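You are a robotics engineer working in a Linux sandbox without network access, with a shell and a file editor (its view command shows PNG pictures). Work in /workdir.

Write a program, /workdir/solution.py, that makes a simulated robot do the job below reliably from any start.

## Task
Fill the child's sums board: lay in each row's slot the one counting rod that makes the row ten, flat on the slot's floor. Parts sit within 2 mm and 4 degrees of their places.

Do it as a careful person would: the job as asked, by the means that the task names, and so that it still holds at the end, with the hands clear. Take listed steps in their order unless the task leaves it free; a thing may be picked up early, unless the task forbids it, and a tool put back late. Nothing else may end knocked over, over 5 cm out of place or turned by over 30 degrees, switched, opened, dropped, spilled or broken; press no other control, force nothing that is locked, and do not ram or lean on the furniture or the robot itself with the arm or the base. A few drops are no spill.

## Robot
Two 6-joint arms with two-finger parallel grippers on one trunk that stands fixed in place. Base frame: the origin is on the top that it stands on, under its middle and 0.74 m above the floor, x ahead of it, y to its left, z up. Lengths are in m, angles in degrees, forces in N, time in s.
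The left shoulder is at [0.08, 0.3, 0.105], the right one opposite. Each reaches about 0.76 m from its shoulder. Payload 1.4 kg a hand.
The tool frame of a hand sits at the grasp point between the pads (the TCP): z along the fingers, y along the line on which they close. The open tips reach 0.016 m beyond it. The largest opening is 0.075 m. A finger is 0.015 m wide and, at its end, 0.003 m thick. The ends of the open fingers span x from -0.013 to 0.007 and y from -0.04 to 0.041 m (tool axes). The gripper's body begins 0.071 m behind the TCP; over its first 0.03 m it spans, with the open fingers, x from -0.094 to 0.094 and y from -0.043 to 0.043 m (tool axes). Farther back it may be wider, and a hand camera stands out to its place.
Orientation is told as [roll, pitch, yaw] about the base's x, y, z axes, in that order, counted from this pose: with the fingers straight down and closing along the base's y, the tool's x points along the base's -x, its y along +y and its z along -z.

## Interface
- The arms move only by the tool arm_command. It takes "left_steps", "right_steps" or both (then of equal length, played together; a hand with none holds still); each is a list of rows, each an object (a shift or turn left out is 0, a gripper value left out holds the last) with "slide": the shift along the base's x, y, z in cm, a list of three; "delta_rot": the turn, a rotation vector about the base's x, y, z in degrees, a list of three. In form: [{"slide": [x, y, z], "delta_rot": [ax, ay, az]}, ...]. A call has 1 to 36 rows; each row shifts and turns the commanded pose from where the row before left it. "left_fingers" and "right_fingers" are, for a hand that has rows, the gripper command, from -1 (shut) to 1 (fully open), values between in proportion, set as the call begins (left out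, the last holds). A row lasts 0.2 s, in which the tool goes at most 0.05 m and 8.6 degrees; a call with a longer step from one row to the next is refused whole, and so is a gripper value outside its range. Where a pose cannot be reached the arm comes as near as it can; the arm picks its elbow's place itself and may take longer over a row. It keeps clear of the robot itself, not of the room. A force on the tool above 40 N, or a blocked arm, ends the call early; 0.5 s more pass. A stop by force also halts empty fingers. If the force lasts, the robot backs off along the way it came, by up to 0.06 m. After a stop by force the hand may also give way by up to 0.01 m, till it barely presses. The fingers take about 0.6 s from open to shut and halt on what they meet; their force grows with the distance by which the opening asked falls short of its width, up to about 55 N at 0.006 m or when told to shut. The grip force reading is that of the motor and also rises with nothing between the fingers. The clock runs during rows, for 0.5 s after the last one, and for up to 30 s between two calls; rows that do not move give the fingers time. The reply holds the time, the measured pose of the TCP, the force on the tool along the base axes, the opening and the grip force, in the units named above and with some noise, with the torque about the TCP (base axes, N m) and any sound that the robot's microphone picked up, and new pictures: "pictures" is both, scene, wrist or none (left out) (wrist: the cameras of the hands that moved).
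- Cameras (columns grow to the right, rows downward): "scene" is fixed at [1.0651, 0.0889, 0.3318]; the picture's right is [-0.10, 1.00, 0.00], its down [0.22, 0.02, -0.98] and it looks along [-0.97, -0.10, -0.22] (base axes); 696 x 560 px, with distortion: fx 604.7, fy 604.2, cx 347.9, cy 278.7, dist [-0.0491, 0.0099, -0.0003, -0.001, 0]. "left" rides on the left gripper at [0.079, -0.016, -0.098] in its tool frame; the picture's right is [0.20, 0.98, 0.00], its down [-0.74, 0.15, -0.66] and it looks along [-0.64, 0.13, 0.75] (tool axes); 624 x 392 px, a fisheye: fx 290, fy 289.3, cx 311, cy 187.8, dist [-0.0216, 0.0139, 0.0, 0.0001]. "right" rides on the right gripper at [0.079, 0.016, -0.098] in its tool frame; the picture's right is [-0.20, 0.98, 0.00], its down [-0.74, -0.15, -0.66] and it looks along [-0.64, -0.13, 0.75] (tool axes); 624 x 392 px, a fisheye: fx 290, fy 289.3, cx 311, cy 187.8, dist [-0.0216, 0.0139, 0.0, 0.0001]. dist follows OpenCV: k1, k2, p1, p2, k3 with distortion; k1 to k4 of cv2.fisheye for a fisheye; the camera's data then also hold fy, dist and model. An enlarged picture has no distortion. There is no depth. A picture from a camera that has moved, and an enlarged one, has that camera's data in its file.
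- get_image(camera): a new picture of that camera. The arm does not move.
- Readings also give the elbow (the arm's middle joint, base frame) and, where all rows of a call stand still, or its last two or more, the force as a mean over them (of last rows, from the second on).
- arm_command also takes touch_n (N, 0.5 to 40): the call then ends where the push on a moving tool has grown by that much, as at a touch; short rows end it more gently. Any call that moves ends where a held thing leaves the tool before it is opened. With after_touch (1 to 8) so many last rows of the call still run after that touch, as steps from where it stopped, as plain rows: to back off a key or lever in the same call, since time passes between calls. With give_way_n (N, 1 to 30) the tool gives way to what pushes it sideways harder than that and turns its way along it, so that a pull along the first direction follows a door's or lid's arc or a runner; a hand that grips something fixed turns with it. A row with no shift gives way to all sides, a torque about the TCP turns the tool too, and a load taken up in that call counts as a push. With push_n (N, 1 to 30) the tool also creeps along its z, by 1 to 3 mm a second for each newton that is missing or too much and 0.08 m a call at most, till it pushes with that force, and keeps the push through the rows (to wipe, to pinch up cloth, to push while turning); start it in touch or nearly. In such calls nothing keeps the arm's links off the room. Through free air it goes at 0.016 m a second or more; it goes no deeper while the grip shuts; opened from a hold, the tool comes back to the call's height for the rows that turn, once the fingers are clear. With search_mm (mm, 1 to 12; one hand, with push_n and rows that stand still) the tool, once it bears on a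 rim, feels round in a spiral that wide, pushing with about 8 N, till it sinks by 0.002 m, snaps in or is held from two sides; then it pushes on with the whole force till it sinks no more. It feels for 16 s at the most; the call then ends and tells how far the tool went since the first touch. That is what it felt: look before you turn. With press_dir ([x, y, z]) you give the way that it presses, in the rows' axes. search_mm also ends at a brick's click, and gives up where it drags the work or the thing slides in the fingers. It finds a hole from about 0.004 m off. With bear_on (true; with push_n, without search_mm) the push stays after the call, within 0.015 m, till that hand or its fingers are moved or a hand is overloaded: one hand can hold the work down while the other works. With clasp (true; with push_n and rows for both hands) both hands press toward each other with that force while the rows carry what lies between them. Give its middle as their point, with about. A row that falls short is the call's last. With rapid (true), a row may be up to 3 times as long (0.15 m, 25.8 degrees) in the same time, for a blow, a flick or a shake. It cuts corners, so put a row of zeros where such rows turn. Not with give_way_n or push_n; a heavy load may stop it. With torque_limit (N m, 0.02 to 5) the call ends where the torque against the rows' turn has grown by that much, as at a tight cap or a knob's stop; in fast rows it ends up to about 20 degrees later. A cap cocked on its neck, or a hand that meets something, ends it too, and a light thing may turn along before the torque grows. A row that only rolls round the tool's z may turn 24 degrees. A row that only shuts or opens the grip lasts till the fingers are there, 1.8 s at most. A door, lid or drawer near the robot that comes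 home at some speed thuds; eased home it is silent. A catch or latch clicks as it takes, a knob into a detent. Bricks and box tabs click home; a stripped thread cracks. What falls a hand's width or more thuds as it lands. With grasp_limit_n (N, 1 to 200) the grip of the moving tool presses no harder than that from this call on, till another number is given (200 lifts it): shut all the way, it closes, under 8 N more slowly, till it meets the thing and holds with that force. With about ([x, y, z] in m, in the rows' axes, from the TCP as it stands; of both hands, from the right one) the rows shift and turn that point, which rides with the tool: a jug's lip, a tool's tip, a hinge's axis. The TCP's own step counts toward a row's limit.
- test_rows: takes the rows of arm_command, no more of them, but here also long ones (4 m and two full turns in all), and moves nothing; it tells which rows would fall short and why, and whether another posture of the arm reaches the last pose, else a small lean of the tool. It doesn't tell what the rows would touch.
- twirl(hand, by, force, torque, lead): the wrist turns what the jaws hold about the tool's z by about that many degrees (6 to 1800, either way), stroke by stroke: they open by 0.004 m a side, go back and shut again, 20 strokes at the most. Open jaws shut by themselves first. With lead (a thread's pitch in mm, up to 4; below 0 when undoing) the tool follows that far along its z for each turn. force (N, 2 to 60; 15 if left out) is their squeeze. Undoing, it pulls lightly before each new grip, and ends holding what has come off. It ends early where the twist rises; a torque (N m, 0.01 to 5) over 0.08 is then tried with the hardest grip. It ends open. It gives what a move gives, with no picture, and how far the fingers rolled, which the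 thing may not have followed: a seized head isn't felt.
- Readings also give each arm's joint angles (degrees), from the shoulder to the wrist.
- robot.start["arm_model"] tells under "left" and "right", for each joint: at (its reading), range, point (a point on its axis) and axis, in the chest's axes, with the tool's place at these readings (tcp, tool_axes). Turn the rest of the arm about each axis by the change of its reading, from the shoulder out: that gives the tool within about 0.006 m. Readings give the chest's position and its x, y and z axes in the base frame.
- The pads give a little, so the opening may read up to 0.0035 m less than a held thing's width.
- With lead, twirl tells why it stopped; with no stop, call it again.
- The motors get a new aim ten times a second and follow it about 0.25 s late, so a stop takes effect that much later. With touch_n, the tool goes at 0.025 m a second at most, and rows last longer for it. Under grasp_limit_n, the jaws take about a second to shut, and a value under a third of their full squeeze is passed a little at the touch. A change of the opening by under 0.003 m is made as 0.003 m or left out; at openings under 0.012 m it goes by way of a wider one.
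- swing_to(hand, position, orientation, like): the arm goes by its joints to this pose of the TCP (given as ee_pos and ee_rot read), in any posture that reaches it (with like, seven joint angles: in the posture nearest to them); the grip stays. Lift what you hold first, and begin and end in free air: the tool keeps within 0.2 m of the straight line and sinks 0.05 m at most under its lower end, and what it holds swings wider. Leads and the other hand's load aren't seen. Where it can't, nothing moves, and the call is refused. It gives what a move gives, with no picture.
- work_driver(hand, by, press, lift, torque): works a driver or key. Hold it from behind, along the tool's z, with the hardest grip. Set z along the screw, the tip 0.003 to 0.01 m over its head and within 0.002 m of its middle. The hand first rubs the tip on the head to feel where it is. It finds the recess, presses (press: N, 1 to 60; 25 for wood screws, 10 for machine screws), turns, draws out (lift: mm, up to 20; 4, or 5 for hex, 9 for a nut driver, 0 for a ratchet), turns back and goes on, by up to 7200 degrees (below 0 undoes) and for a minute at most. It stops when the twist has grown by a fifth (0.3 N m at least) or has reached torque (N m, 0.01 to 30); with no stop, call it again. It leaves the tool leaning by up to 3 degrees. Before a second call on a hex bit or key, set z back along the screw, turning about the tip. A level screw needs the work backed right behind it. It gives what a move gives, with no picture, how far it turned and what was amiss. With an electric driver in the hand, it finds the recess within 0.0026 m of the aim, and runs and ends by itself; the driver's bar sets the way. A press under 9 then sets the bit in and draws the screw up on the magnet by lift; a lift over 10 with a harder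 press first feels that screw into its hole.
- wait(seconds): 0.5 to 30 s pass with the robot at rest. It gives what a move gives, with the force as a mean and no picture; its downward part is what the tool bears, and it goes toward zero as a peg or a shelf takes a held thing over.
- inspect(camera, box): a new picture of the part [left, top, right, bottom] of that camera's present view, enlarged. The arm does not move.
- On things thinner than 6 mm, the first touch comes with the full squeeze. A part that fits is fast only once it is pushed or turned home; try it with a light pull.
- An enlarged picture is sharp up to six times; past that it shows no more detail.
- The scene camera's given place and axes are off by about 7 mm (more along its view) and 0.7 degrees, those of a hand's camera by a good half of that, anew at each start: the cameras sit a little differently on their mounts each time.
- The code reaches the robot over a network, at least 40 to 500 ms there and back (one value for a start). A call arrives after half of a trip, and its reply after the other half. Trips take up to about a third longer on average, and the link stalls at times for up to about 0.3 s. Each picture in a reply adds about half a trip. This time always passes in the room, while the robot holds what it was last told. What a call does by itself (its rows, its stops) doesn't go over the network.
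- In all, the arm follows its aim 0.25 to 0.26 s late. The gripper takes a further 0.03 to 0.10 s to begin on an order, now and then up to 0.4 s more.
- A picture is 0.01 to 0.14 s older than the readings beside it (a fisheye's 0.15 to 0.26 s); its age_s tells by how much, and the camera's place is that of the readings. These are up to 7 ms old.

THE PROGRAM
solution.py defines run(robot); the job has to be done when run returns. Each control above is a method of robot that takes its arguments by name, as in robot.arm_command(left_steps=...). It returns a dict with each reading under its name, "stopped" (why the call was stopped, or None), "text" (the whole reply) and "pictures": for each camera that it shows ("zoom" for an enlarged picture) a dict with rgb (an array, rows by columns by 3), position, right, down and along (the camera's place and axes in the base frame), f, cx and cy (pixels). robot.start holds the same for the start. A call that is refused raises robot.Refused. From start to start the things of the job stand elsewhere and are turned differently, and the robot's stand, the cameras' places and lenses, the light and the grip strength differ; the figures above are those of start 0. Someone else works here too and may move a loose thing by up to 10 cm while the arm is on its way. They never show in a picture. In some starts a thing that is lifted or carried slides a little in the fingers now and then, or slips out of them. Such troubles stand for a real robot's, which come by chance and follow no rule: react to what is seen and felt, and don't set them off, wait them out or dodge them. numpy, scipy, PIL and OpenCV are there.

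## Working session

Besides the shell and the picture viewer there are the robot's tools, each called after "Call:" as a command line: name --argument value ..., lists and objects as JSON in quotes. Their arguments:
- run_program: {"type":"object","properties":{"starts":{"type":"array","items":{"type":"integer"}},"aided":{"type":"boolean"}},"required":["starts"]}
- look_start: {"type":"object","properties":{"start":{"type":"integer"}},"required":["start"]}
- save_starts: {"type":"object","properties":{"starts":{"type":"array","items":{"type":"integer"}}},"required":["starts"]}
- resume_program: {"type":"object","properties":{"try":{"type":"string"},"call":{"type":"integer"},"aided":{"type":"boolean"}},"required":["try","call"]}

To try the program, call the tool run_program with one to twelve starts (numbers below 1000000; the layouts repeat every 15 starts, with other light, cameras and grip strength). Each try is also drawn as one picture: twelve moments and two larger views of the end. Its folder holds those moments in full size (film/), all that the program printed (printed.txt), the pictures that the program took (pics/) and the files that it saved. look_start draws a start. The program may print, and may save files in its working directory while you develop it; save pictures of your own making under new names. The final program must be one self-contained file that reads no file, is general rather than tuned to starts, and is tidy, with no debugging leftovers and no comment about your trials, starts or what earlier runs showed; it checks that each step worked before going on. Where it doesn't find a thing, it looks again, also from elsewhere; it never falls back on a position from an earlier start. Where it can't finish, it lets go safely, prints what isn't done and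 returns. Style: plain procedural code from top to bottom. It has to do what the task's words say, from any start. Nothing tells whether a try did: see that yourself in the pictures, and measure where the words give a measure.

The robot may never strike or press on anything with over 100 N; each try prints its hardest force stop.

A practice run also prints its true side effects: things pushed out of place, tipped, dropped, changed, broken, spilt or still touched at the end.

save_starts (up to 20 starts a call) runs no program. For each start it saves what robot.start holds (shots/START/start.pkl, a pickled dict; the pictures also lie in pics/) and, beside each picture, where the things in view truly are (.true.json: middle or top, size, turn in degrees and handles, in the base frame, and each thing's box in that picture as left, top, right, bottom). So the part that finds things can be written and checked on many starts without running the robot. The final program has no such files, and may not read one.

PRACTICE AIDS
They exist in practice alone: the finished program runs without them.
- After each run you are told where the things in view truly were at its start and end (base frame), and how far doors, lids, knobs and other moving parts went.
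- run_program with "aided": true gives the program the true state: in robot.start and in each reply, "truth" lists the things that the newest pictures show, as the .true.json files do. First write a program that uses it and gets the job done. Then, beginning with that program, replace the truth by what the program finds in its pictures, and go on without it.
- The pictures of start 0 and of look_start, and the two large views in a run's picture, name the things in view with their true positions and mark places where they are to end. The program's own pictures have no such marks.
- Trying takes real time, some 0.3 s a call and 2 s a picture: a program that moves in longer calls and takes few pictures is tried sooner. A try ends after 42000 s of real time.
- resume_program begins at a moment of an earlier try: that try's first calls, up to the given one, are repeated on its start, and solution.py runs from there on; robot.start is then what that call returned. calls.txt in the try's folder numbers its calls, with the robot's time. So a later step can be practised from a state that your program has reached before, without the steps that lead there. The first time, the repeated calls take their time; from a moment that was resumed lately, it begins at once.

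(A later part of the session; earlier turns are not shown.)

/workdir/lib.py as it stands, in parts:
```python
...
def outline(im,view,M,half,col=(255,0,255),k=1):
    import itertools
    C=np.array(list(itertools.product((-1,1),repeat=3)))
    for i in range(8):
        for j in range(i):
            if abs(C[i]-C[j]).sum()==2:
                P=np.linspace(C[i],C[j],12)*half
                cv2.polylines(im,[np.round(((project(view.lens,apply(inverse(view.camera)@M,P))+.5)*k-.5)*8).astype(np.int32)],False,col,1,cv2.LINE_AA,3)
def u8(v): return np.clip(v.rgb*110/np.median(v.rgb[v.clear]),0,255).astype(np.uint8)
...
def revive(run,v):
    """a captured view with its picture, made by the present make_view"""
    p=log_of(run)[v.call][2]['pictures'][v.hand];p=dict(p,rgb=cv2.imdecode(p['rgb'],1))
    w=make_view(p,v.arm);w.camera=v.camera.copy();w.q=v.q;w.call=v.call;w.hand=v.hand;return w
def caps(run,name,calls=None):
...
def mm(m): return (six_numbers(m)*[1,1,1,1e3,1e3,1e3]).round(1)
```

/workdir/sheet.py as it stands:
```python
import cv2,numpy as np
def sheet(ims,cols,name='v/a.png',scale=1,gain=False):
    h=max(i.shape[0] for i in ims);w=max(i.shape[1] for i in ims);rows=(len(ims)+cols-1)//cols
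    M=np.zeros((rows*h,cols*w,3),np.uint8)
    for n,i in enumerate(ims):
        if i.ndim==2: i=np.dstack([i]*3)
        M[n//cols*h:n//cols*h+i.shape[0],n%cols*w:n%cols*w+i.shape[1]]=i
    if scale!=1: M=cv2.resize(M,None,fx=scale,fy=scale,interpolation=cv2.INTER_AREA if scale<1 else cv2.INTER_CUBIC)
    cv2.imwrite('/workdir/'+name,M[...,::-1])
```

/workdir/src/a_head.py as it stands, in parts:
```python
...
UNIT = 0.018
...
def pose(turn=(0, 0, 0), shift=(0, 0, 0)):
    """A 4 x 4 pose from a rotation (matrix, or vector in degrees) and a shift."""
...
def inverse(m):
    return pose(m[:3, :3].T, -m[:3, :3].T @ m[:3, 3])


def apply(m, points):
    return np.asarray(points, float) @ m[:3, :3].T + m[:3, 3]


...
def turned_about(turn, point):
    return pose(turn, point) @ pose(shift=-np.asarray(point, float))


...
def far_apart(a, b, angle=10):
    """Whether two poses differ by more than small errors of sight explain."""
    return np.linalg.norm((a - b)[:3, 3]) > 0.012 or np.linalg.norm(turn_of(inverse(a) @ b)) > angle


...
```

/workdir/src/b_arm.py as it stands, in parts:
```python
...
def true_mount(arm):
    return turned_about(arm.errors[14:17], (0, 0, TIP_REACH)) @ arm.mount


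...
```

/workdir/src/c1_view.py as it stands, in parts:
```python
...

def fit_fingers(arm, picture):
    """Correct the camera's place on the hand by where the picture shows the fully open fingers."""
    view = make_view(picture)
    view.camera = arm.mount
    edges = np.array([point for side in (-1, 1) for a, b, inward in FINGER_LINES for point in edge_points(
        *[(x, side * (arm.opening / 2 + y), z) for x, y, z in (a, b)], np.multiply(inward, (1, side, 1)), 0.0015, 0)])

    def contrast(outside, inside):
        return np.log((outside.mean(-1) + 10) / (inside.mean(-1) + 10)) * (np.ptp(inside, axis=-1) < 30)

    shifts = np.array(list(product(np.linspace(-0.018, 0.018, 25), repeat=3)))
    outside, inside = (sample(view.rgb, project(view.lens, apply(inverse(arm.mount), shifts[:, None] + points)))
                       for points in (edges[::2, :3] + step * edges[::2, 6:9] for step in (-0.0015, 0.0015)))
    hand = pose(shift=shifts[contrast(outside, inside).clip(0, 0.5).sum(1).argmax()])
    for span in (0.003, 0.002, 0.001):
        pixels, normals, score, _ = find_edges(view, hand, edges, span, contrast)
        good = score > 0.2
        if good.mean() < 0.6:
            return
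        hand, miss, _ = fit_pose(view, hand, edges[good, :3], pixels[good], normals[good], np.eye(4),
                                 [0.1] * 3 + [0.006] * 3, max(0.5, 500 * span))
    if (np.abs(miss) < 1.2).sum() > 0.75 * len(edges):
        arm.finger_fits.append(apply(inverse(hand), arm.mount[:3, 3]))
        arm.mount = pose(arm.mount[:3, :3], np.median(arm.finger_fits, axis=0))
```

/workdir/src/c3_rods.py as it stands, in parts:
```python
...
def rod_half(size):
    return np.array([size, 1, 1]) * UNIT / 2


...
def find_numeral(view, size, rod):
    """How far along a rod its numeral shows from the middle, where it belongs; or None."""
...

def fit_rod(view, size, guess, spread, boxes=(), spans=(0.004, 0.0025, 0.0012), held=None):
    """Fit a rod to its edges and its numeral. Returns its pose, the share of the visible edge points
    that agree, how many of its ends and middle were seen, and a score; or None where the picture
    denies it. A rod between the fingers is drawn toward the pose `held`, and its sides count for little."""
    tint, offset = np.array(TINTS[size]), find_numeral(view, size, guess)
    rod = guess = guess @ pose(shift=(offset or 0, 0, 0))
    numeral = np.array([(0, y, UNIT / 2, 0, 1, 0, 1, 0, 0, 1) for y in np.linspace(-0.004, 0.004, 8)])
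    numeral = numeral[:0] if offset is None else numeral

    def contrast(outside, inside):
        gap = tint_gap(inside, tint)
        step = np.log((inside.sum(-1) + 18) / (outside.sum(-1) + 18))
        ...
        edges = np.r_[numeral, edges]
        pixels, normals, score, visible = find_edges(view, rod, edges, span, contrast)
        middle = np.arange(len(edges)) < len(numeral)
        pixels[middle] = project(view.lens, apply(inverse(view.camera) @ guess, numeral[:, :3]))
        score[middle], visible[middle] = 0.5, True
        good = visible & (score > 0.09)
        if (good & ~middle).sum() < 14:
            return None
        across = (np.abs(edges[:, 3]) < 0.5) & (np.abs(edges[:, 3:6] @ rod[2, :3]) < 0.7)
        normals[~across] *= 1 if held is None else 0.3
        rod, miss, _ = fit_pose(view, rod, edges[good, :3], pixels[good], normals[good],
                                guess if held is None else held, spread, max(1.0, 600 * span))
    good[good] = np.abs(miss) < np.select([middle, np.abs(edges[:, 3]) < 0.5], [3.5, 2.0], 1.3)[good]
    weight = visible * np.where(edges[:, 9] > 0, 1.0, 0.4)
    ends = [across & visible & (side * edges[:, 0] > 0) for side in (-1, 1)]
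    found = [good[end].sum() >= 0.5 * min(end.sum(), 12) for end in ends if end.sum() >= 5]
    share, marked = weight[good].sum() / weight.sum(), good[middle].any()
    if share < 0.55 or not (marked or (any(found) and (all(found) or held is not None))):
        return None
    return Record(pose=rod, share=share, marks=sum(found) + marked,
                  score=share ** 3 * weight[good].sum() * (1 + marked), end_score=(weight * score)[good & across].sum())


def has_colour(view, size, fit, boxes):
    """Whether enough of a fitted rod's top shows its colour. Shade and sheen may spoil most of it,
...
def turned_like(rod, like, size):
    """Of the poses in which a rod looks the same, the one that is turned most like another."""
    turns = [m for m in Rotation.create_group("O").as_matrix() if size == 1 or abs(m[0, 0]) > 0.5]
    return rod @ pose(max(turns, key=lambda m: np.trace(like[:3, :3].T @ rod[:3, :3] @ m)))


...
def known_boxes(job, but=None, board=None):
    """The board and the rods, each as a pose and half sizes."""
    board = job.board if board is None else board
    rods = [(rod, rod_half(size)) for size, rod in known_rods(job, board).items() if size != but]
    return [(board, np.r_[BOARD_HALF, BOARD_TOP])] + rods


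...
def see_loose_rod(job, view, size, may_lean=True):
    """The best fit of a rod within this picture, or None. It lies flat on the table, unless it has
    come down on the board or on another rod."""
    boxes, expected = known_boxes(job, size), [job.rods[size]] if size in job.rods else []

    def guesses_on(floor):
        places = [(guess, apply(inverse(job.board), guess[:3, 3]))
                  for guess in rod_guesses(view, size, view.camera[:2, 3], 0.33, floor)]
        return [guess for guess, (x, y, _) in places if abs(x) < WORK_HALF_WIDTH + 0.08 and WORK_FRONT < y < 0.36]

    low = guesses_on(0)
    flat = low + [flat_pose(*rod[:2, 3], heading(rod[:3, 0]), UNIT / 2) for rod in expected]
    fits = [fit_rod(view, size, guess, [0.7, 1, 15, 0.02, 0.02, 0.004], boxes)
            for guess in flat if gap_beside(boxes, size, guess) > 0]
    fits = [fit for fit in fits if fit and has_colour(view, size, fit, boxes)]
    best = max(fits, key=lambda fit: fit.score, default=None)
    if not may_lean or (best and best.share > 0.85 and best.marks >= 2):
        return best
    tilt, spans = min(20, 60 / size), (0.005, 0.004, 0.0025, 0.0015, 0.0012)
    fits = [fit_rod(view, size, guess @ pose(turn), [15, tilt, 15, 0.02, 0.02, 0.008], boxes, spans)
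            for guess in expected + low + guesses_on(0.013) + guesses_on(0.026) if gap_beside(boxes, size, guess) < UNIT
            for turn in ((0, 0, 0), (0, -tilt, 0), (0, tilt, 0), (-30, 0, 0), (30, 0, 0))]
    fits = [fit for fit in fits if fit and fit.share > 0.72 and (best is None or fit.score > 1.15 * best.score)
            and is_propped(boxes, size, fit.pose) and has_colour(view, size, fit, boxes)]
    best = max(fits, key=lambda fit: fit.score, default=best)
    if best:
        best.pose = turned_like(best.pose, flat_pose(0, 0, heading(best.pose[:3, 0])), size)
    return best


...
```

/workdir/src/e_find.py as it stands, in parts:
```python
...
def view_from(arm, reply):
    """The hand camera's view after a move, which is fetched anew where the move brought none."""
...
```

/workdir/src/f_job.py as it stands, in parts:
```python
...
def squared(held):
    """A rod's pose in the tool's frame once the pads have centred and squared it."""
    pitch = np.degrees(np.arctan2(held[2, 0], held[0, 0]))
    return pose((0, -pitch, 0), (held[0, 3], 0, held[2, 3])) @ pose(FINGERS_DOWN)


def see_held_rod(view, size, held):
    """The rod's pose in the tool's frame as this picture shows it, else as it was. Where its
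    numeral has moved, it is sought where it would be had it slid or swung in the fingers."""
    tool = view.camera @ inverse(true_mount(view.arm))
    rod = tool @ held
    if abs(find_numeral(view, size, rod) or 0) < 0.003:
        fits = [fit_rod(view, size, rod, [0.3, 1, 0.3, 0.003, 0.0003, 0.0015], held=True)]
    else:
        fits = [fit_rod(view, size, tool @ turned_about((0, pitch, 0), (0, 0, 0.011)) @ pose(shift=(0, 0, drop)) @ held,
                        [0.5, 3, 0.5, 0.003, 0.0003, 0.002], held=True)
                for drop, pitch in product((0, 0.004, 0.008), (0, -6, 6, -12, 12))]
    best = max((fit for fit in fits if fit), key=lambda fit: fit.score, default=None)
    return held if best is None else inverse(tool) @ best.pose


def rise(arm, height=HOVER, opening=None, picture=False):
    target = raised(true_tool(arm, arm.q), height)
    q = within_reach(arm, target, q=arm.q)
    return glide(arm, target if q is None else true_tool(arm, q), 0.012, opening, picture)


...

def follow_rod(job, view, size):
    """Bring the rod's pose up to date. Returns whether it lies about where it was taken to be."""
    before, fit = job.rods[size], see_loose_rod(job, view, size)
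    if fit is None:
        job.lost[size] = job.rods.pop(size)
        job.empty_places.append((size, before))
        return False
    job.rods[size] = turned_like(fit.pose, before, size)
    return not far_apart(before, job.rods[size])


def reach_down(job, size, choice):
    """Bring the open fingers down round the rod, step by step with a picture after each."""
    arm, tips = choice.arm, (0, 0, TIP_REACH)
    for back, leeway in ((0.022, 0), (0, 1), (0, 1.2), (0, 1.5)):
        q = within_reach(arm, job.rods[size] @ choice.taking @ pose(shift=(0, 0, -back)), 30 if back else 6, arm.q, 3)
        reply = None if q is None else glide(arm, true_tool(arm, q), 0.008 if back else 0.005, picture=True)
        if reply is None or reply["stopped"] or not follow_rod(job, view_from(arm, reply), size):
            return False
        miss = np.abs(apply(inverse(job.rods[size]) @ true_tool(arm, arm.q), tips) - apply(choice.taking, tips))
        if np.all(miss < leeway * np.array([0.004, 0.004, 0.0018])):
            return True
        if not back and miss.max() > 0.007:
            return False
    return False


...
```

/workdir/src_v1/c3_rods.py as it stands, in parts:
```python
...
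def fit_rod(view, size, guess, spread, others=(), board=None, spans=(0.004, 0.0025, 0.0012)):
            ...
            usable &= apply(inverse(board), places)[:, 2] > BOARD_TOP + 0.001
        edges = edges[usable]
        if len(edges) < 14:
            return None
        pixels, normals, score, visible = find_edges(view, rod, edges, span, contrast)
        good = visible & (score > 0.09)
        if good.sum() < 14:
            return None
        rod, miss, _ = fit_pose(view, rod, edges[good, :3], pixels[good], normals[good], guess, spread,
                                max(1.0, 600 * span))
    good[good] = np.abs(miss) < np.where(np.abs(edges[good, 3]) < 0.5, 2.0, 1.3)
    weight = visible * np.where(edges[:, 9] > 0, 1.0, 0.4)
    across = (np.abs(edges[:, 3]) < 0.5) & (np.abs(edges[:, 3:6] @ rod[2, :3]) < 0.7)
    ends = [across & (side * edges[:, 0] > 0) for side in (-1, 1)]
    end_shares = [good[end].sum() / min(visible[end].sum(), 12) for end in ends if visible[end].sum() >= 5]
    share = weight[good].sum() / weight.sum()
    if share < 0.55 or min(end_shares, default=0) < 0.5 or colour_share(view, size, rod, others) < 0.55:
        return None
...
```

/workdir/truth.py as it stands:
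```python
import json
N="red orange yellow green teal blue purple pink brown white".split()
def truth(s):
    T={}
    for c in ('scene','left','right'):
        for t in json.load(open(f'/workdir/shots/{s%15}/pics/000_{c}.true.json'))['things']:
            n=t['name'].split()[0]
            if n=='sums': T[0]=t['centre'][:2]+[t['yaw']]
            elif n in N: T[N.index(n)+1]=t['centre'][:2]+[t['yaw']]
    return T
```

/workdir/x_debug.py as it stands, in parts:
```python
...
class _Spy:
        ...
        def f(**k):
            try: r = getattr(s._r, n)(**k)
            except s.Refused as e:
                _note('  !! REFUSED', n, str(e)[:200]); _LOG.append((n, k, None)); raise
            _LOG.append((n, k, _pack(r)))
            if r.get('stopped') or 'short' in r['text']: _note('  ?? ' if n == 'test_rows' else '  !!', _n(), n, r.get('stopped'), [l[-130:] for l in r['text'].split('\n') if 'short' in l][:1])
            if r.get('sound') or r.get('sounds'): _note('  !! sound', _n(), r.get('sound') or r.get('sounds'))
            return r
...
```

```bash
cd /workdir && ls -la runs/01[23]*/log.pkl
python - <<'E'
p='src/c3_rods.py';s=open(p).read()
s=s.replace("spans=(0.004, 0.0025, 0.0012), held=None):","spans=(0.004, 0.0025, 0.0012), side_weight=1.0):")
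s=s.replace("""or None where the picture
    denies it. A rod between the fingers is drawn toward the pose `held`, and its sides count for little.\"\"\"""","""or None where the picture
    denies it.\"\"\"""")
s=s.replace("normals[~across] *= 1 if held is None else 0.3","normals[~across] *= side_weight")
s=s.replace("""pixels[good], normals[good],
                                guess if held is None else held, spread, max(1.0, 600 * span))""","""pixels[good], normals[good], guess, spread,
                                max(1.0, 600 * span))""")
s=s.replace("not (marked or (any(found) and (all(found) or held is not None))):","not (marked or (found and all(found))):")
s=s.replace("""    return Record(pose=rod, share=share, marks=sum(found) + marked,
                  score=share ** 3 * weight[good].sum() * (1 + marked), end_score=(weight * score)[good & across].sum())""",
"""    score = share ** 3 * weight[good].sum() * (1 + marked)
    return Record(pose=rod, share=share, marks=sum(found) + marked, score=score)""")
open(p,'w').write(s)
p='src/f_job.py';s=open(p).read()
s=s.replace("0.0015], held=True)]","0.0015], side_weight=0.3)]").replace("0.0003, 0.002], held=True)","0.0003, 0.002])")
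open(p,'w').write(s)
E
cat > t_held.py <<'E'
from lib import *
import os
from multiprocessing import Pool
def one(run):
  out=[];S=[]
  for c,a,r,by in caps(run,'see_held_rod'):
    v,k,h=a;v=revive(run,v)
    first=by=='take_rod'
    if first: cur=h0=h;out.append(f'\n {k} #{c}:')
    new=see_held_rod(v,k,cur);d=mm(inverse(h0)@new)[[1,3,5]]
    out.append('X' if new is cur else '(%.1f %.1f %.1f)'%tuple(d));cur=new
    if first:
      for drop,pitch,x in ((.005,0,0),(.002,8,0),(0,0,.006)):
        sl=turned_about((0,pitch,0),(0,0,.011))@pose(shift=(x,0,drop))
        n=see_held_rod(v,k,inverse(sl)@cur);m=inverse(cur)@n;cn=np.array([k*UNIT/2,0,-UNIT/2])
        S.append((k,drop,pitch,x,mm(m)[1],*((apply(m,cn)-cn)*1e3)[[0,2]]))
  return run+' '.join(out),S
if __name__=='__main__':
  cv2.setNumThreads(1)
  R=Pool(2).map(one,[r for r in sys.argv[1:] if os.path.exists(f'runs/{r}/log.pkl')],1)
  for t,_ in R: print(t)
  S=np.array(sum((s for _,s in R),[]))
  for key in np.unique(S[:,1:4],axis=0):
    for lo,hi in((1,2),(3,6),(7,10)):
      A=S[(S[:,1:4]==key).all(1)&(S[:,0]>=lo)&(S[:,0]<=hi),4:]
      print(key*[1e3,1,1e3],lo,hi,'pitch,x,z mean',A.mean(0).round(1),'sd',A.std(0).round(1),'max',np.abs(A).max(0).round(1))
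E
export OMP_NUM_THREADS=1 OPENBLAS_NUM_THREADS=1; time python t_held.py 013_start4 013_start5 013_start6 013_start8
```

```text
-rw-r--r-- 1 agent agent 31503170 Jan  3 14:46 runs/012_start2/log.pkl
-rw-r--r-- 1 agent agent 37902413 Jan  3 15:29 runs/013_start5/log.pkl
-rw-r--r-- 1 agent agent 35072109 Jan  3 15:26 runs/013_start6/log.pkl
-rw-r--r-- 1 agent agent 36743607 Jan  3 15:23 runs/013_start7/log.pkl
013_start5
 10 #55: X X X X X X X X 
 9 #83: (-0.6 -2.1 1.3) (-0.5 -1.9 1.8) (-0.5 -1.7 2.2) 
 8 #96: (-0.3 -0.5 -0.3) (-0.6 -0.4 -0.2) (-0.7 -0.3 -0.0) 
 7 #109: (-0.0 0.1 0.4) (-0.2 0.2 0.6) (-0.3 0.3 0.6) (-0.3 0.3 0.6) 
 6 #123: (0.1 -0.5 1.3) (0.1 -0.3 1.7) (-0.0 -0.2 2.0) 
 5 #136: (0.3 -0.2 0.6) (0.4 -0.3 0.6) (0.4 -0.3 0.6) 
 4 #151: (0.1 -0.7 0.1) (-0.2 -0.6 0.4) (0.1 -0.2 0.4) (0.3 -0.3 0.3) 
 3 #166: (0.1 -1.0 0.4) (0.1 -0.8 1.0) (0.2 -0.6 1.6) (0.3 -0.4 2.0) (0.3 -0.3 2.2) 
 2 #181: (-0.2 -0.1 0.2) (-0.2 0.0 0.4) (-0.2 0.2 0.6) 
 1 #196: (-0.1 -1.4 0.0) (-0.3 -1.4 -0.0) (-0.5 -1.3 0.1)
013_start6
 10 #23: (0.1 0.6 -0.1) (0.1 0.7 -0.1) (0.1 0.7 -0.1) (0.1 0.7 -0.1) (0.1 0.7 0.0) (0.1 0.8 0.0) (0.1 0.8 0.1) 
 9 #42: (-0.2 -0.5 0.3) (-0.3 -0.5 0.5) (-0.4 -0.3 0.7) (-0.5 -0.3 0.8) (-0.6 -0.1 0.9) 
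 8 #57: (-0.2 -0.1 -0.2) (-0.4 -0.0 0.0) (-0.5 0.1 0.0) (-0.6 0.2 0.1) 
 7 #72: (0.0 -1.0 0.8) (-0.1 -0.8 1.1) (-0.2 -0.7 1.1) 
 6 #86: (-0.1 -0.4 0.4) (-0.3 -0.3 0.7) (-0.3 -0.2 1.0) (-0.5 -0.0 1.2) 
 5 #101: (-0.0 -0.1 -0.1) (0.1 0.0 -0.1) (0.3 0.1 -0.0) 
 4 #114: (-0.0 -0.3 0.2) (-0.1 -0.1 0.2) (0.0 0.1 0.3) (0.1 0.0 0.3) (0.2 0.0 0.2) 
 3 #130: (-0.1 0.5 0.2) (-0.2 0.7 0.4) (-0.1 0.7 0.3) 
 2 #143: (-0.0 -1.5 0.3) (-0.1 -1.4 0.4) (-0.1 -1.1 0.6) 
 1 #157: (0.1 -1.0 -0.3) (0.2 -0.6 -0.4) (0.3 -0.8 -0.6)
[0. 0. 6.] 1 2 pitch,x,z mean [-0.1 -0.7 -0.6] sd [0.3 1.3 1.3] max [0.5 3.  2.9]
[0. 0. 6.] 3 6 pitch,x,z mean [-0.2 -0.4  0.8] sd [0.3 2.  0.7] max [0.7 5.8 1.7]
[0. 0. 6.] 7 10 pitch,x,z mean [ 0.1 -1.5 -0.2] sd [0.8 2.5 1.7] max [2.1 5.9 4.2]
[2. 8. 0.] 1 2 pitch,x,z mean [ 8.  -0.3  0.3] sd [0.  1.3 0.5] max [8.  2.5 1. ]
[2. 8. 0.] 3 6 pitch,x,z mean [ 8.  -1.3 -3. ] sd [0.  0.8 1.1] max [8.  3.2 4.6]
[2. 8. 0.] 7 10 pitch,x,z mean [ 6.2 -0.9 -3.9] sd [2.9 1.1 1.7] max [8.  2.9 5.5]
[5. 0. 0.] 1 2 pitch,x,z mean [-3.1  1.3  2.2] sd [5.5 1.9 2.7] max [12.5  4.1  4.9]
[5. 0. 0.] 3 6 pitch,x,z mean [-0.1  0.8  2. ] sd [0.4 0.9 2.2] max [0.8 2.1 4.8]
[5. 0. 0.] 7 10 pitch,x,z mean [0.6 0.4 1. ] sd [1.3 0.6 3.2] max [2.8 1.4 4.8]
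real	0m7.142s
user	0m12.518s
sys	0m0.495s
```

```bash
cd /workdir && cat > t_h4.py <<'E'
from lib import *
from multiprocessing import Pool
def both(v,k,held):
    tool=v.camera@inverse(true_mount(v.arm));rod=tool@held
    t=fit_rod(v,k,rod,[0.3,0.3,0.5,0.002,0.001,0.0005])
    W=[fit_rod(v,k,tool@turned_about((0,p,0),(0,0,.011))@pose(shift=(0,0,d))@held,[0.5,2,0.5,0.003,0.001,0.0015]) for d,p in product((0,.004,.008),(0,-6,6,-12,12))]
    w=max((f for f in W if f),key=lambda f:f.score,default=None)
    return (t.score if t else 0),(t.share if t else 0),(w.score if w else 0),(w.share if w else 0),(inverse(tool)@w.pose if w else held)
def one(run):
  S=[]
  for c,a,r,by in caps(run,'see_held_rod'):
    v,k,h=a;v=revive(run,v)
    if by=='take_rod': cur=see_held_rod(v,k,h)
    if run=='013_start5' and k==10: continue
    for i,(drop,pitch) in enumerate(((0,0),(0,8),(0,-8),(.005,0))):
        if i and c%2: continue
        sl=turned_about((0,pitch,0),(0,0,.011))@pose(shift=(0,0,drop))
        *sc,n=both(v,k,inverse(sl)@cur);S.append((i,k,*sc,*mm(inverse(cur)@n)[[1,3,5]]))
  return S
if __name__=='__main__':
  cv2.setNumThreads(1)
  S=np.array(sum(Pool(2).map(one,sys.argv[1:],1),[]))
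  for i in range(4):
    for lo,hi in((1,2),(3,4),(5,7),(8,10)):
      A=S[(S[:,0]==i)&(S[:,1]>=lo)&(S[:,1]<=hi)];ratio=A[:,2]/np.maximum(A[:,4],1)
      print(i,lo,hi,len(A),'ratio',np.percentile(ratio,[0,10,50,90,100]).round(2),'tshare',np.percentile(A[:,3],[0,50,100]).round(2),'wshare',np.percentile(A[:,5],[0,50]).round(2),'err',A[:,6:].mean(0).round(1),A[:,6:].std(0).round(1))
E
export OMP_NUM_THREADS=1 OPENBLAS_NUM_THREADS=1; time python t_h4.py 013_start5 013_start6 013_start7 012_start2
```

```text
0 1 2 27 ratio [0.62 0.9  0.98 1.01 1.1 ] tshare [0.83 0.96 1.  ] wshare [0.86 0.98] err [-0.6 -0.7 -1.1] [3.  1.4 2. ]
0 3 4 31 ratio [0.   0.75 1.   1.04 1.19] tshare [0.   0.93 1.  ] wshare [0.69 0.94] err [-0.3  0.4  0.3] [2.2 0.5 0.4]
0 5 7 49 ratio [0.3  0.52 0.99 1.01 1.05] tshare [0.67 0.85 1.  ] wshare [0.67 0.91] err [-1.7 -0.2 -0.5] [3.1 1.4 1.6]
0 8 10 50 ratio [0.29 0.46 0.84 1.08 1.55] tshare [0.57 0.79 1.  ] wshare [0.63 0.83] err [-0.4  0.1 -0.3] [2.6 1.2 1.4]
1 1 2 12 ratio [0.   0.   0.59 0.65 0.73] tshare [0.   0.84 0.89] wshare [0.85 0.95] err [ 0.3 -0.5 -0.9] [2.3 1.  1.7]
1 3 4 18 ratio [0.   0.   0.12 0.36 0.59] tshare [0.   0.33 0.74] wshare [0.74 0.92] err [0.6 0.2 0.2] [1.4 0.3 0.4]
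1 5 7 25 ratio [0.   0.   0.06 0.38 0.9 ] tshare [0.   0.57 0.76] wshare [0.66 0.92] err [-0.4 -0.2 -0.4] [3.6 0.9 1.4]
1 8 10 24 ratio [0.   0.   0.   0.23 0.35] tshare [0.   0.   0.71] wshare [0.71 0.83] err [-0.3  0.2  0.1] [1.9 0.8 1.2]
2 1 2 12 ratio [0.   0.13 0.24 0.6  0.95] tshare [0.   0.68 0.88] wshare [0.85 0.98] err [-1.9 -0.3 -0.7] [4.2 1.  1.6]
2 3 4 18 ratio [0.12 0.26 0.55 0.68 0.93] tshare [0.56 0.78 0.84] wshare [0.71 0.91] err [-1.   0.4  0.4] [2.2 0.5 0.2]
2 5 7 25 ratio [0.   0.   0.23 0.99 1.06] tshare [0.   0.64 0.94] wshare [0.   0.92] err [-3.1 -0.2 -1. ] [4.8 1.5 2. ]
2 8 10 24 ratio [0.   0.   0.   0.36 0.92] tshare [0.   0.   0.69] wshare [0.65 0.82] err [ 0.2  0.3 -0.2] [2.1 0.6 1.2]
3 1 2 12 ratio [0.15 0.2  0.33 0.95 1.  ] tshare [0.58 0.74 1.  ] wshare [0.86 0.99] err [-1.9  0.2 -0.2] [3.7 1.8 2.5]
3 3 4 18 ratio [0.   0.26 0.57 0.86 0.94] tshare [0.   0.82 0.92] wshare [0.85 0.95] err [-0.4  0.6  0.9] [1.4 1.1 1.9]
3 5 7 25 ratio [0.   0.   0.   0.32 0.55] tshare [0.   0.   0.84] wshare [0.75 0.93] err [-1.8  0.2  0.1] [3.1 0.7 1.2]
3 8 10 24 ratio [0.   0.   0.87 1.01 1.17] tshare [0.   0.85 1.  ] wshare [0.71 0.89] err [-0.5  1.   2. ] [1.7 1.6 2.4]
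real	0m57.671s
user	1m43.760s
sys	0m0.703s
```

```bash
cd /workdir && python - <<'E'
p='src/c3_rods.py';s=open(p).read()
s=s.replace(", side_weight=1.0):","):")
s=s.replace("""        across = (np.abs(edges[:, 3]) < 0.5) & (np.abs(edges[:, 3:6] @ rod[2, :3]) < 0.7)
        normals[~across] *= side_weight
""","")
s=s.replace("""    ends = [across & visible""","""    across = (np.abs(edges[:, 3]) < 0.5) & (np.abs(edges[:, 3:6] @ rod[2, :3]) < 0.7)
    ends = [across & visible""")
open(p,'w').write(s)
p='src/f_job.py';s=open(p).read()
a=s.index('def see_held_rod(');b=s.index('def rise(')
s=s[:a]+'''def see_held_rod(view, size, held):
    """The rod's pose in the tool's frame as this picture shows it, else as it was. It is also
    sought where it would be had it slid or swung in the fingers."""
    tool = view.camera @ inverse(true_mount(view.arm))
    fit = fit_rod(view, size, tool @ held, [0.3, 0.3, 0.5, 0.002, 0.001, 0.0005])
    slides = [turned_about((0, pitch, 0), (0, 0, 0.011)) @ pose(shift=(0, 0, drop))
              for drop, pitch in product((0, 0.004, 0.008), (0, -6, 6, -12, 12))]
    slid = best_of(fit_rod(view, size, tool @ slide @ held, [0.5, 2, 0.5, 0.003, 0.001, 0.0015]) for slide in slides)
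    numeral_moved = abs(find_numeral(view, size, tool @ held) or 0) > 0.003
    if slid and (numeral_moved or (slid.share > 0.8 and (fit is None or slid.score > 4 * fit.score))):
        fit = slid
    return held if fit is None else squared(inverse(tool) @ fit.pose)


'''+s[b:]
a=s.index('def follow_rod(');b=s.index('def reach_down(')
s=s[:a]+'''def follow_rod(job, view, size, close=False):
    """Bring the rod's pose up to date. Returns whether it lies about where it was taken to be.
    From close by, the hand's shadow may hide its edges, so then it is only sharpened if it can be."""
    before, fit = job.rods[size], None
    if close:
        fit = fit_rod(view, size, before, [0.3, 0.5, 1, 0.002, 0.002, 0.001], known_boxes(job, size), (0.003, 0.002, 0.0012))
    fit = fit or see_loose_rod(job, view, size)
    if fit:
        job.rods[size] = turned_like(fit.pose, before, size)
    elif not close:
        job.lost[size] = job.rods.pop(size)
        job.empty_places.append((size, before))
    return size in job.rods and not far_apart(before, job.rods[size])


'''+s[b:]
s=s.replace("not follow_rod(job, view_from(arm, reply), size):\n            return False","not follow_rod(job, view_from(arm, reply), size, True):\n            return False")
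open(p,'w').write(s)
p='src/c1_view.py';s=open(p).read()
s=s.replace('''def fit_fingers(''','''def best_of(fits):
    return max((fit for fit in fits if fit), key=lambda fit: fit.score, default=None)


def fit_fingers(''')
open(p,'w').write(s)
p='src/c3_rods.py';s=open(p).read()
s=s.replace("""    fits = [fit for fit in fits if fit and has_colour(view, size, fit, boxes)]
    best = max(fits, key=lambda fit: fit.score, default=None)
""","""    best = best_of(fit for fit in fits if fit and has_colour(view, size, fit, boxes))
""")
s=s.replace("""    best = max(fits, key=lambda fit: fit.score, default=best)
""","""    best = best_of(fits) or best
""")
open(p,'w').write(s)
E
export OMP_NUM_THREADS=1 OPENBLAS_NUM_THREADS=1; time python t_held.py 013_start5 013_start6 013_start7 012_start2; cat t_b3.py t_b4.py
```

```text
013_start5
 10 #55: X X (-0.7 -3.3 -6.8) X X X X X 
 9 #83: (-0.6 -5.8 -3.3) (-0.6 -5.9 -3.2) X 
 8 #96: (-0.1 -0.4 -0.0) (-0.1 -0.4 0.1) (-0.2 -0.4 0.1) 
 7 #109: (-0.0 -0.1 0.1) (-0.0 -0.1 0.1) (-0.1 0.0 0.1) (-0.1 0.0 0.2) 
 6 #123: (0.0 -1.2 0.1) (0.0 -1.9 0.1) X 
 5 #136: (0.0 -0.3 0.1) (0.0 -0.5 0.1) (0.1 -0.5 0.1) 
 4 #151: (0.0 -0.7 0.0) (-0.0 -0.8 0.1) (0.0 -0.4 0.1) (0.1 -0.4 0.1) 
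 3 #166: (0.0 -1.2 0.0) (0.0 -1.2 0.0) (0.0 -1.3 0.1) (0.0 -1.2 0.1) (0.0 -1.2 0.1) 
 2 #181: (-0.0 -0.2 0.0) (-0.0 -0.2 0.1) (-0.0 -0.1 0.1) 
 1 #196: (-0.0 -1.4 -0.0) (-0.0 -1.5 -0.0) (-0.1 -1.4 -0.0)
013_start6
 10 #23: (0.0 0.6 -0.0) (0.0 0.7 0.0) (0.0 0.8 0.1) (0.0 0.8 0.1) (-0.0 0.8 0.1) (-0.0 0.8 0.1) (-0.0 0.8 0.2) 
 9 #42: (-0.0 -0.7 -0.0) (-0.0 -0.7 0.0) (-0.1 -0.6 0.1) (-0.1 -0.6 0.2) (-0.1 -0.5 0.3) 
 8 #57: (-0.0 -0.1 -0.0) (-0.0 -0.2 0.0) (-0.1 -0.1 0.1) (-0.1 0.0 0.1) 
 7 #72: (0.0 -1.2 0.1) (0.0 -1.0 0.3) (0.0 -0.9 0.5) 
 6 #86: (0.0 -0.6 0.0) (0.0 -0.6 0.1) (0.0 -0.5 0.1) (0.0 -0.5 0.1) 
 5 #101: (-0.0 -0.1 -0.1) (0.0 -0.0 -0.1) (0.0 0.2 0.0) 
 4 #114: (-0.0 -0.4 0.1) (-0.0 -0.3 0.0) (0.0 -0.0 0.1) (0.0 0.0 0.1) (0.1 0.0 0.2) 
 3 #130: (-0.0 0.3 -0.0) (-0.0 0.4 -0.0) (0.0 0.6 0.0) 
 2 #143: (-0.0 -1.6 0.0) (-0.0 -1.6 0.0) (0.0 -1.5 0.1) 
 1 #157: (0.0 -0.8 -0.0) (0.0 -0.3 -0.0) (0.0 -0.4 -0.1)
013_start7
 10 #19: (-0.0 0.0 -0.1) (-0.0 0.1 -0.1) (-0.0 0.2 -0.0) (-0.0 0.2 0.0) (-0.0 0.3 0.0) (-0.0 0.3 0.1) 
 9 #37: (0.0 -1.7 0.1) (0.0 -1.6 0.1) (0.0 -2.7 0.2) (0.0 -2.7 0.2) (0.0 -2.6 0.2) (0.0 -2.7 0.2) (0.0 -2.6 0.3) 
 8 #54: (-0.1 -0.1 -0.0) (-0.1 -0.0 0.1) (-0.2 0.0 0.1) (-0.2 0.0 0.2) 
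 7 #69: (0.0 -0.1 0.0) (-0.0 -0.0 0.1) (0.0 0.1 0.3) 
 6 #83: (-0.0 -0.2 0.1) (-0.0 -0.1 0.2) (-0.0 -0.2 0.2) 
 5 #96: (0.0 0.2 0.1) (-0.0 0.2 0.1) (-0.0 0.3 0.1) 
 4 #110: (-0.0 -1.1 0.1) (-0.0 -0.9 0.1) (0.0 -0.7 0.2) (0.1 -0.6 0.3) (0.1 -0.6 0.3) 
 3 #126: (0.0 -0.5 0.1) (0.0 -0.3 0.1) (0.1 -0.3 0.2) 
 2 #139: (-0.0 -0.8 0.0) (-0.0 -0.8 0.1) (0.0 -0.7 0.1) 
 1 #153: (0.0 0.5 -0.0) (0.0 1.1 -0.0) (0.0 1.0 0.0)
012_start2
 10 #18: (0.0 -0.2 -0.0) X (-0.0 -0.2 -0.0) (-0.0 -0.2 0.0) 
 9 #33: (-0.4 -0.8 -0.4) (-0.4 -3.7 -0.5) (-0.5 -4.2 -0.5) 
 8 #47: (-0.0 -0.6 -0.0) (-0.0 0.0 -0.0) (-0.0 0.0 0.0) (-0.0 0.1 -0.0) 
 7 #62: (-0.0 -0.5 0.0) (-0.0 -0.5 0.1) (-0.0 -0.5 0.2) (-0.1 -0.6 0.3) (-0.1 -0.6 0.4) (-0.1 -0.7 0.5) (-0.1 -0.7 0.6) (-0.1 -0.7 0.7) (-0.2 -0.8 0.8) (-0.2 -0.8 0.9) (-0.2 -0.8 1.0) (-0.2 -0.8 1.1) (-0.2 -0.4 1.2) 
 6 #88: (0.0 -0.3 -0.0) (0.0 -0.2 0.1) (0.0 -0.2 0.1) 
 5 #103: (0.0 -0.7 0.1) (0.0 -0.6 0.2) (0.1 -0.5 0.3) (0.1 -0.5 0.4) 
 4 #117: (0.0 -1.2 0.0) X X 
 3 #130: (-0.0 -0.9 -0.0) (0.0 -0.7 -0.0) (0.0 -0.7 -0.0) 
 2 #143: (0.0 -0.2 -0.0) (0.0 -0.0 0.0) (0.1 -0.0 0.0) (0.1 -0.0 0.0) 
 1 #158: (0.0 -0.5 -0.0) (0.0 -0.5 -0.1) (0.0 -0.2 -0.1) (0.0 -0.3 -0.1) (0.0 -0.3 -0.2)
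[0. 0. 6.] 1 2 pitch,x,z mean [-0.1 -1.3 -1.8] sd [0.4 1.4 1.9] max [0.8 3.1 4. ]
[0. 0. 6.] 3 6 pitch,x,z mean [-0.8 -0.3  0.6] sd [2.  1.7 1.3] max [6.2 5.8 4. ]
[0. 0. 6.] 7 10 pitch,x,z mean [-0.3 -1.   0.3] sd [1.8 2.4 1.3] max [5.6 6.  3.7]
[2. 8. 0.] 1 2 pitch,x,z mean [5.5 0.2 0.5] sd [3.2 0.6 1. ] max [8.  1.2 1.8]
[2. 8. 0.] 3 6 pitch,x,z mean [ 6.4 -1.  -2.7] sd [3.5 0.8 2.1] max [8.  2.8 4.9]
[2. 8. 0.] 7 10 pitch,x,z mean [ 2.  -0.2 -1.2] sd [3.7 1.3 2.9] max [8.  3.  5.7]
[5. 0. 0.] 1 2 pitch,x,z mean [-1.5  0.6  1. ] sd [4.1 2.1 3.3] max [12.2  4.3  5. ]
[5. 0. 0.] 3 6 pitch,x,z mean [-0.1  0.7  1.4] sd [0.3 1.1 2.4] max [0.6 2.5 5. ]
[5. 0. 0.] 7 10 pitch,x,z mean [-0.   0.6  2.2] sd [0.4 1.3 2.1] max [0.8 5.1 5. ]
from lib import *
import os
RUNS=('013_start4','013_start5','013_start6','013_start7','013_start8','012_start2','012_start14')
def cases():
  for run in RUNS:
    for i,(c,a,r,by) in enumerate(caps(run,'board_in')):
        job,v,needed=a[:3]
        if not needed or i%2: continue
        yield run,c,by,job,revive(run,v),(a[3] if len(a)>3 else {})
R=[]
for run,c,by,job,v,carried in cases():
    fs=[]
    for d in ((0,0),(.018,0),(-.018,0),(0,.03),(0,-.03)):
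        g=(job.board if not fs or not fs[0] else fs[0].pose)@flat_pose(*d,0);fs.append(fit_board(v,g,{**known_rods(job,g),**carried},(.005,.003,.002,.001)))
    f=fs[0]
    if not f: print(run,c,by,'none');continue
    w=[x for x in fs[1:] if x and np.linalg.norm((x.pose-f.pose)[:3,3])>.008]
    R.append((f.share,max([x.share for x in w],default=0),max([x.score for x in w],default=0)/f.score,f.score,*(np.sqrt(np.diag(f.doubt))*[1,1,1,1e3,1e3,1e3])))
    if f.share<.72 or R[-1][2]>.75: print(run,c,by,np.array(R[-1]))
R=np.array(R);print(len(R));print(np.percentile(R,[0,2,10,50,90,98,100],axis=0))
from lib import *
RUNS=('013_start4','013_start5','013_start6','013_start7','013_start8','012_start2','013_start3')
D=[]
for run in RUNS:
    for i,(c,a,r,by) in enumerate(caps(run,'board_in')):
        job,v,needed=a[:3]
        if not needed or i%3 or r is None: continue
        v=revive(run,v);rods={**known_rods(job,job.board),**(a[3] if len(a)>3 else {})}
        f=max((fit_board(v,job.board@flat_pose(d,0,0),rods,(.005,.003,.002,.001)) for d in(0,-.018,.018)),key=lambda f:f.score if f else 0)
        b=f.pose;eye=v.camera[:3,3];E=BOARD_EDGES.copy();sight=apply(inverse(b),eye)-E[:,:3];dist=np.linalg.norm(sight,axis=1)
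        facing=(E[:,9]<0)&((sight*E[:,6:9]).sum(1)<0);E[facing,2]=0;E[facing,9]=-2
        P=apply(b,E[:,:3]);gap=.0034*v.lens['f']/dist*np.hypot(sight[:,1],sight[:,2])/dist
        ok=is_clear(v,project(v.lens,apply(inverse(v.camera),P)))&(sight[:,2]>.22*dist)&~hidden_by([(rod,rod_half(k)+.002) for k,rod in rods.items()],eye,P)&((E[:,9]!=0)|(np.abs(E[:,4])<.5)|(gap>2.5))
        E=E[ok];keep={}
        def con(o,i_):
            keep['o'],keep['i']=o,i_;w=warmth(i_)-warmth(o);return np.where(E[:,9:]<0,w,np.where(E[:,9:]==0,-w,np.log((o[...,1]+6)/(i_[...,1]+6))))
        px,n,sc,vis=find_edges(v,b,E,.001,con);m=keep['o'].shape[1]//2;o,i_=keep['o'][:,m],keep['i'][:,m]
        miss=((project(v.lens,apply(inverse(v.camera)@b,E[:,:3]))-px)*n).sum(1)
        D.append(np.c_[np.minimum(E[:,9],1),(sight[:,2]/dist)[ok],np.abs(E[:,4]),warmth(o),warmth(i_),sc,miss,np.log((o[:,1]+6)/(i_[:,1]+6)),np.log(i_[:,2]/o[:,2])][vis])
D=np.vstack(D)
for kind in(-2,-1,0,1):
  for lo,hi in((.22,.4),(.4,.6),(.6,1)):
    for cross in(0,1):
      d=D[(D[:,0]==kind)&(D[:,1]>lo)&(D[:,1]<=hi)&((D[:,2]>.5)==cross)]
      if len(d)>30: q=lambda j,p=(5,50,95):np.percentile(d[:,j],p);print(kind,lo,cross,len(d),'out',q(3),'in',q(4),'score',q(5,(5,20,50)),'miss',q(6,(10,50,90)),'dark',q(7),'blue',q(8,(5,50)))
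real	0m42.535s
user	1m21.370s
sys	0m0.720s
```

```bash
cd /workdir && cat > t_h5.py <<'E'
from lib import *
ims=[]
for x in sys.argv[1:]:
  run,ks=x.split(':')
  for c,a,r,by in caps(run,'see_held_rod'):
    v,k,h=a
    if str(k) not in ks.split(','): continue
    v=revive(run,v);tool=v.camera@inverse(true_mount(v.arm))
    if by=='take_rod': cur=h0=h;n=0
    n+=1
    if n>3: continue
    o=find_numeral(v,k,tool@cur);cur=see_held_rod(v,k,cur);print(run,c,k,o and round(o*1e3,1),mm(inverse(h0)@cur))
    im=cv2.resize(u8(v),None,fx=2,fy=2,interpolation=cv2.INTER_CUBIC);outline(im,v,tool@h0,rod_half(k),(0,255,0),k=2);outline(im,v,tool@cur,rod_half(k),k=2);im=im[:700,480:780].copy();cv2.putText(im,'#%d'%c,(5,20),0,.6,(255,255,0),2);ims.append(im)
sheet(ims,6,scale=.9)
E
python t_h5.py 013_start5:9 012_start2:9,4 013_start7:9
```

```text
013_start5 83 9 -3.3 [ 0.  -0.6  0.  -5.8  0.  -3.3]
013_start5 84 9 -0.3 [ 0.  -0.6  0.  -5.9  0.  -3.2]
013_start5 85 9 -0.2 [ 0.  -0.6  0.  -5.9  0.  -3.2]
012_start2 33 9 -3.1 [ 0.  -0.4  0.  -0.8  0.  -0.4]
012_start2 34 9 -2.7 [ 0.  -0.4  0.  -3.7  0.  -0.5]
012_start2 35 9 0.1 [ 0.  -0.5  0.  -4.2  0.  -0.5]
012_start2 117 4 -2.7 [ 0.   0.   0.  -1.2  0.   0. ]
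012_start2 118 4 -1.8 [ 0.   0.   0.  -1.2  0.   0. ]
012_start2 119 4 -1.8 [ 0.   0.   0.  -1.2  0.   0. ]
013_start7 37 9 -2.6 [ 0.   0.   0.  -1.7  0.   0.1]
013_start7 38 9 -1.1 [ 0.   0.   0.  -1.6  0.   0.1]
013_start7 39 9 -1.1 [ 0.   0.   0.  -2.7  0.   0.2]
```

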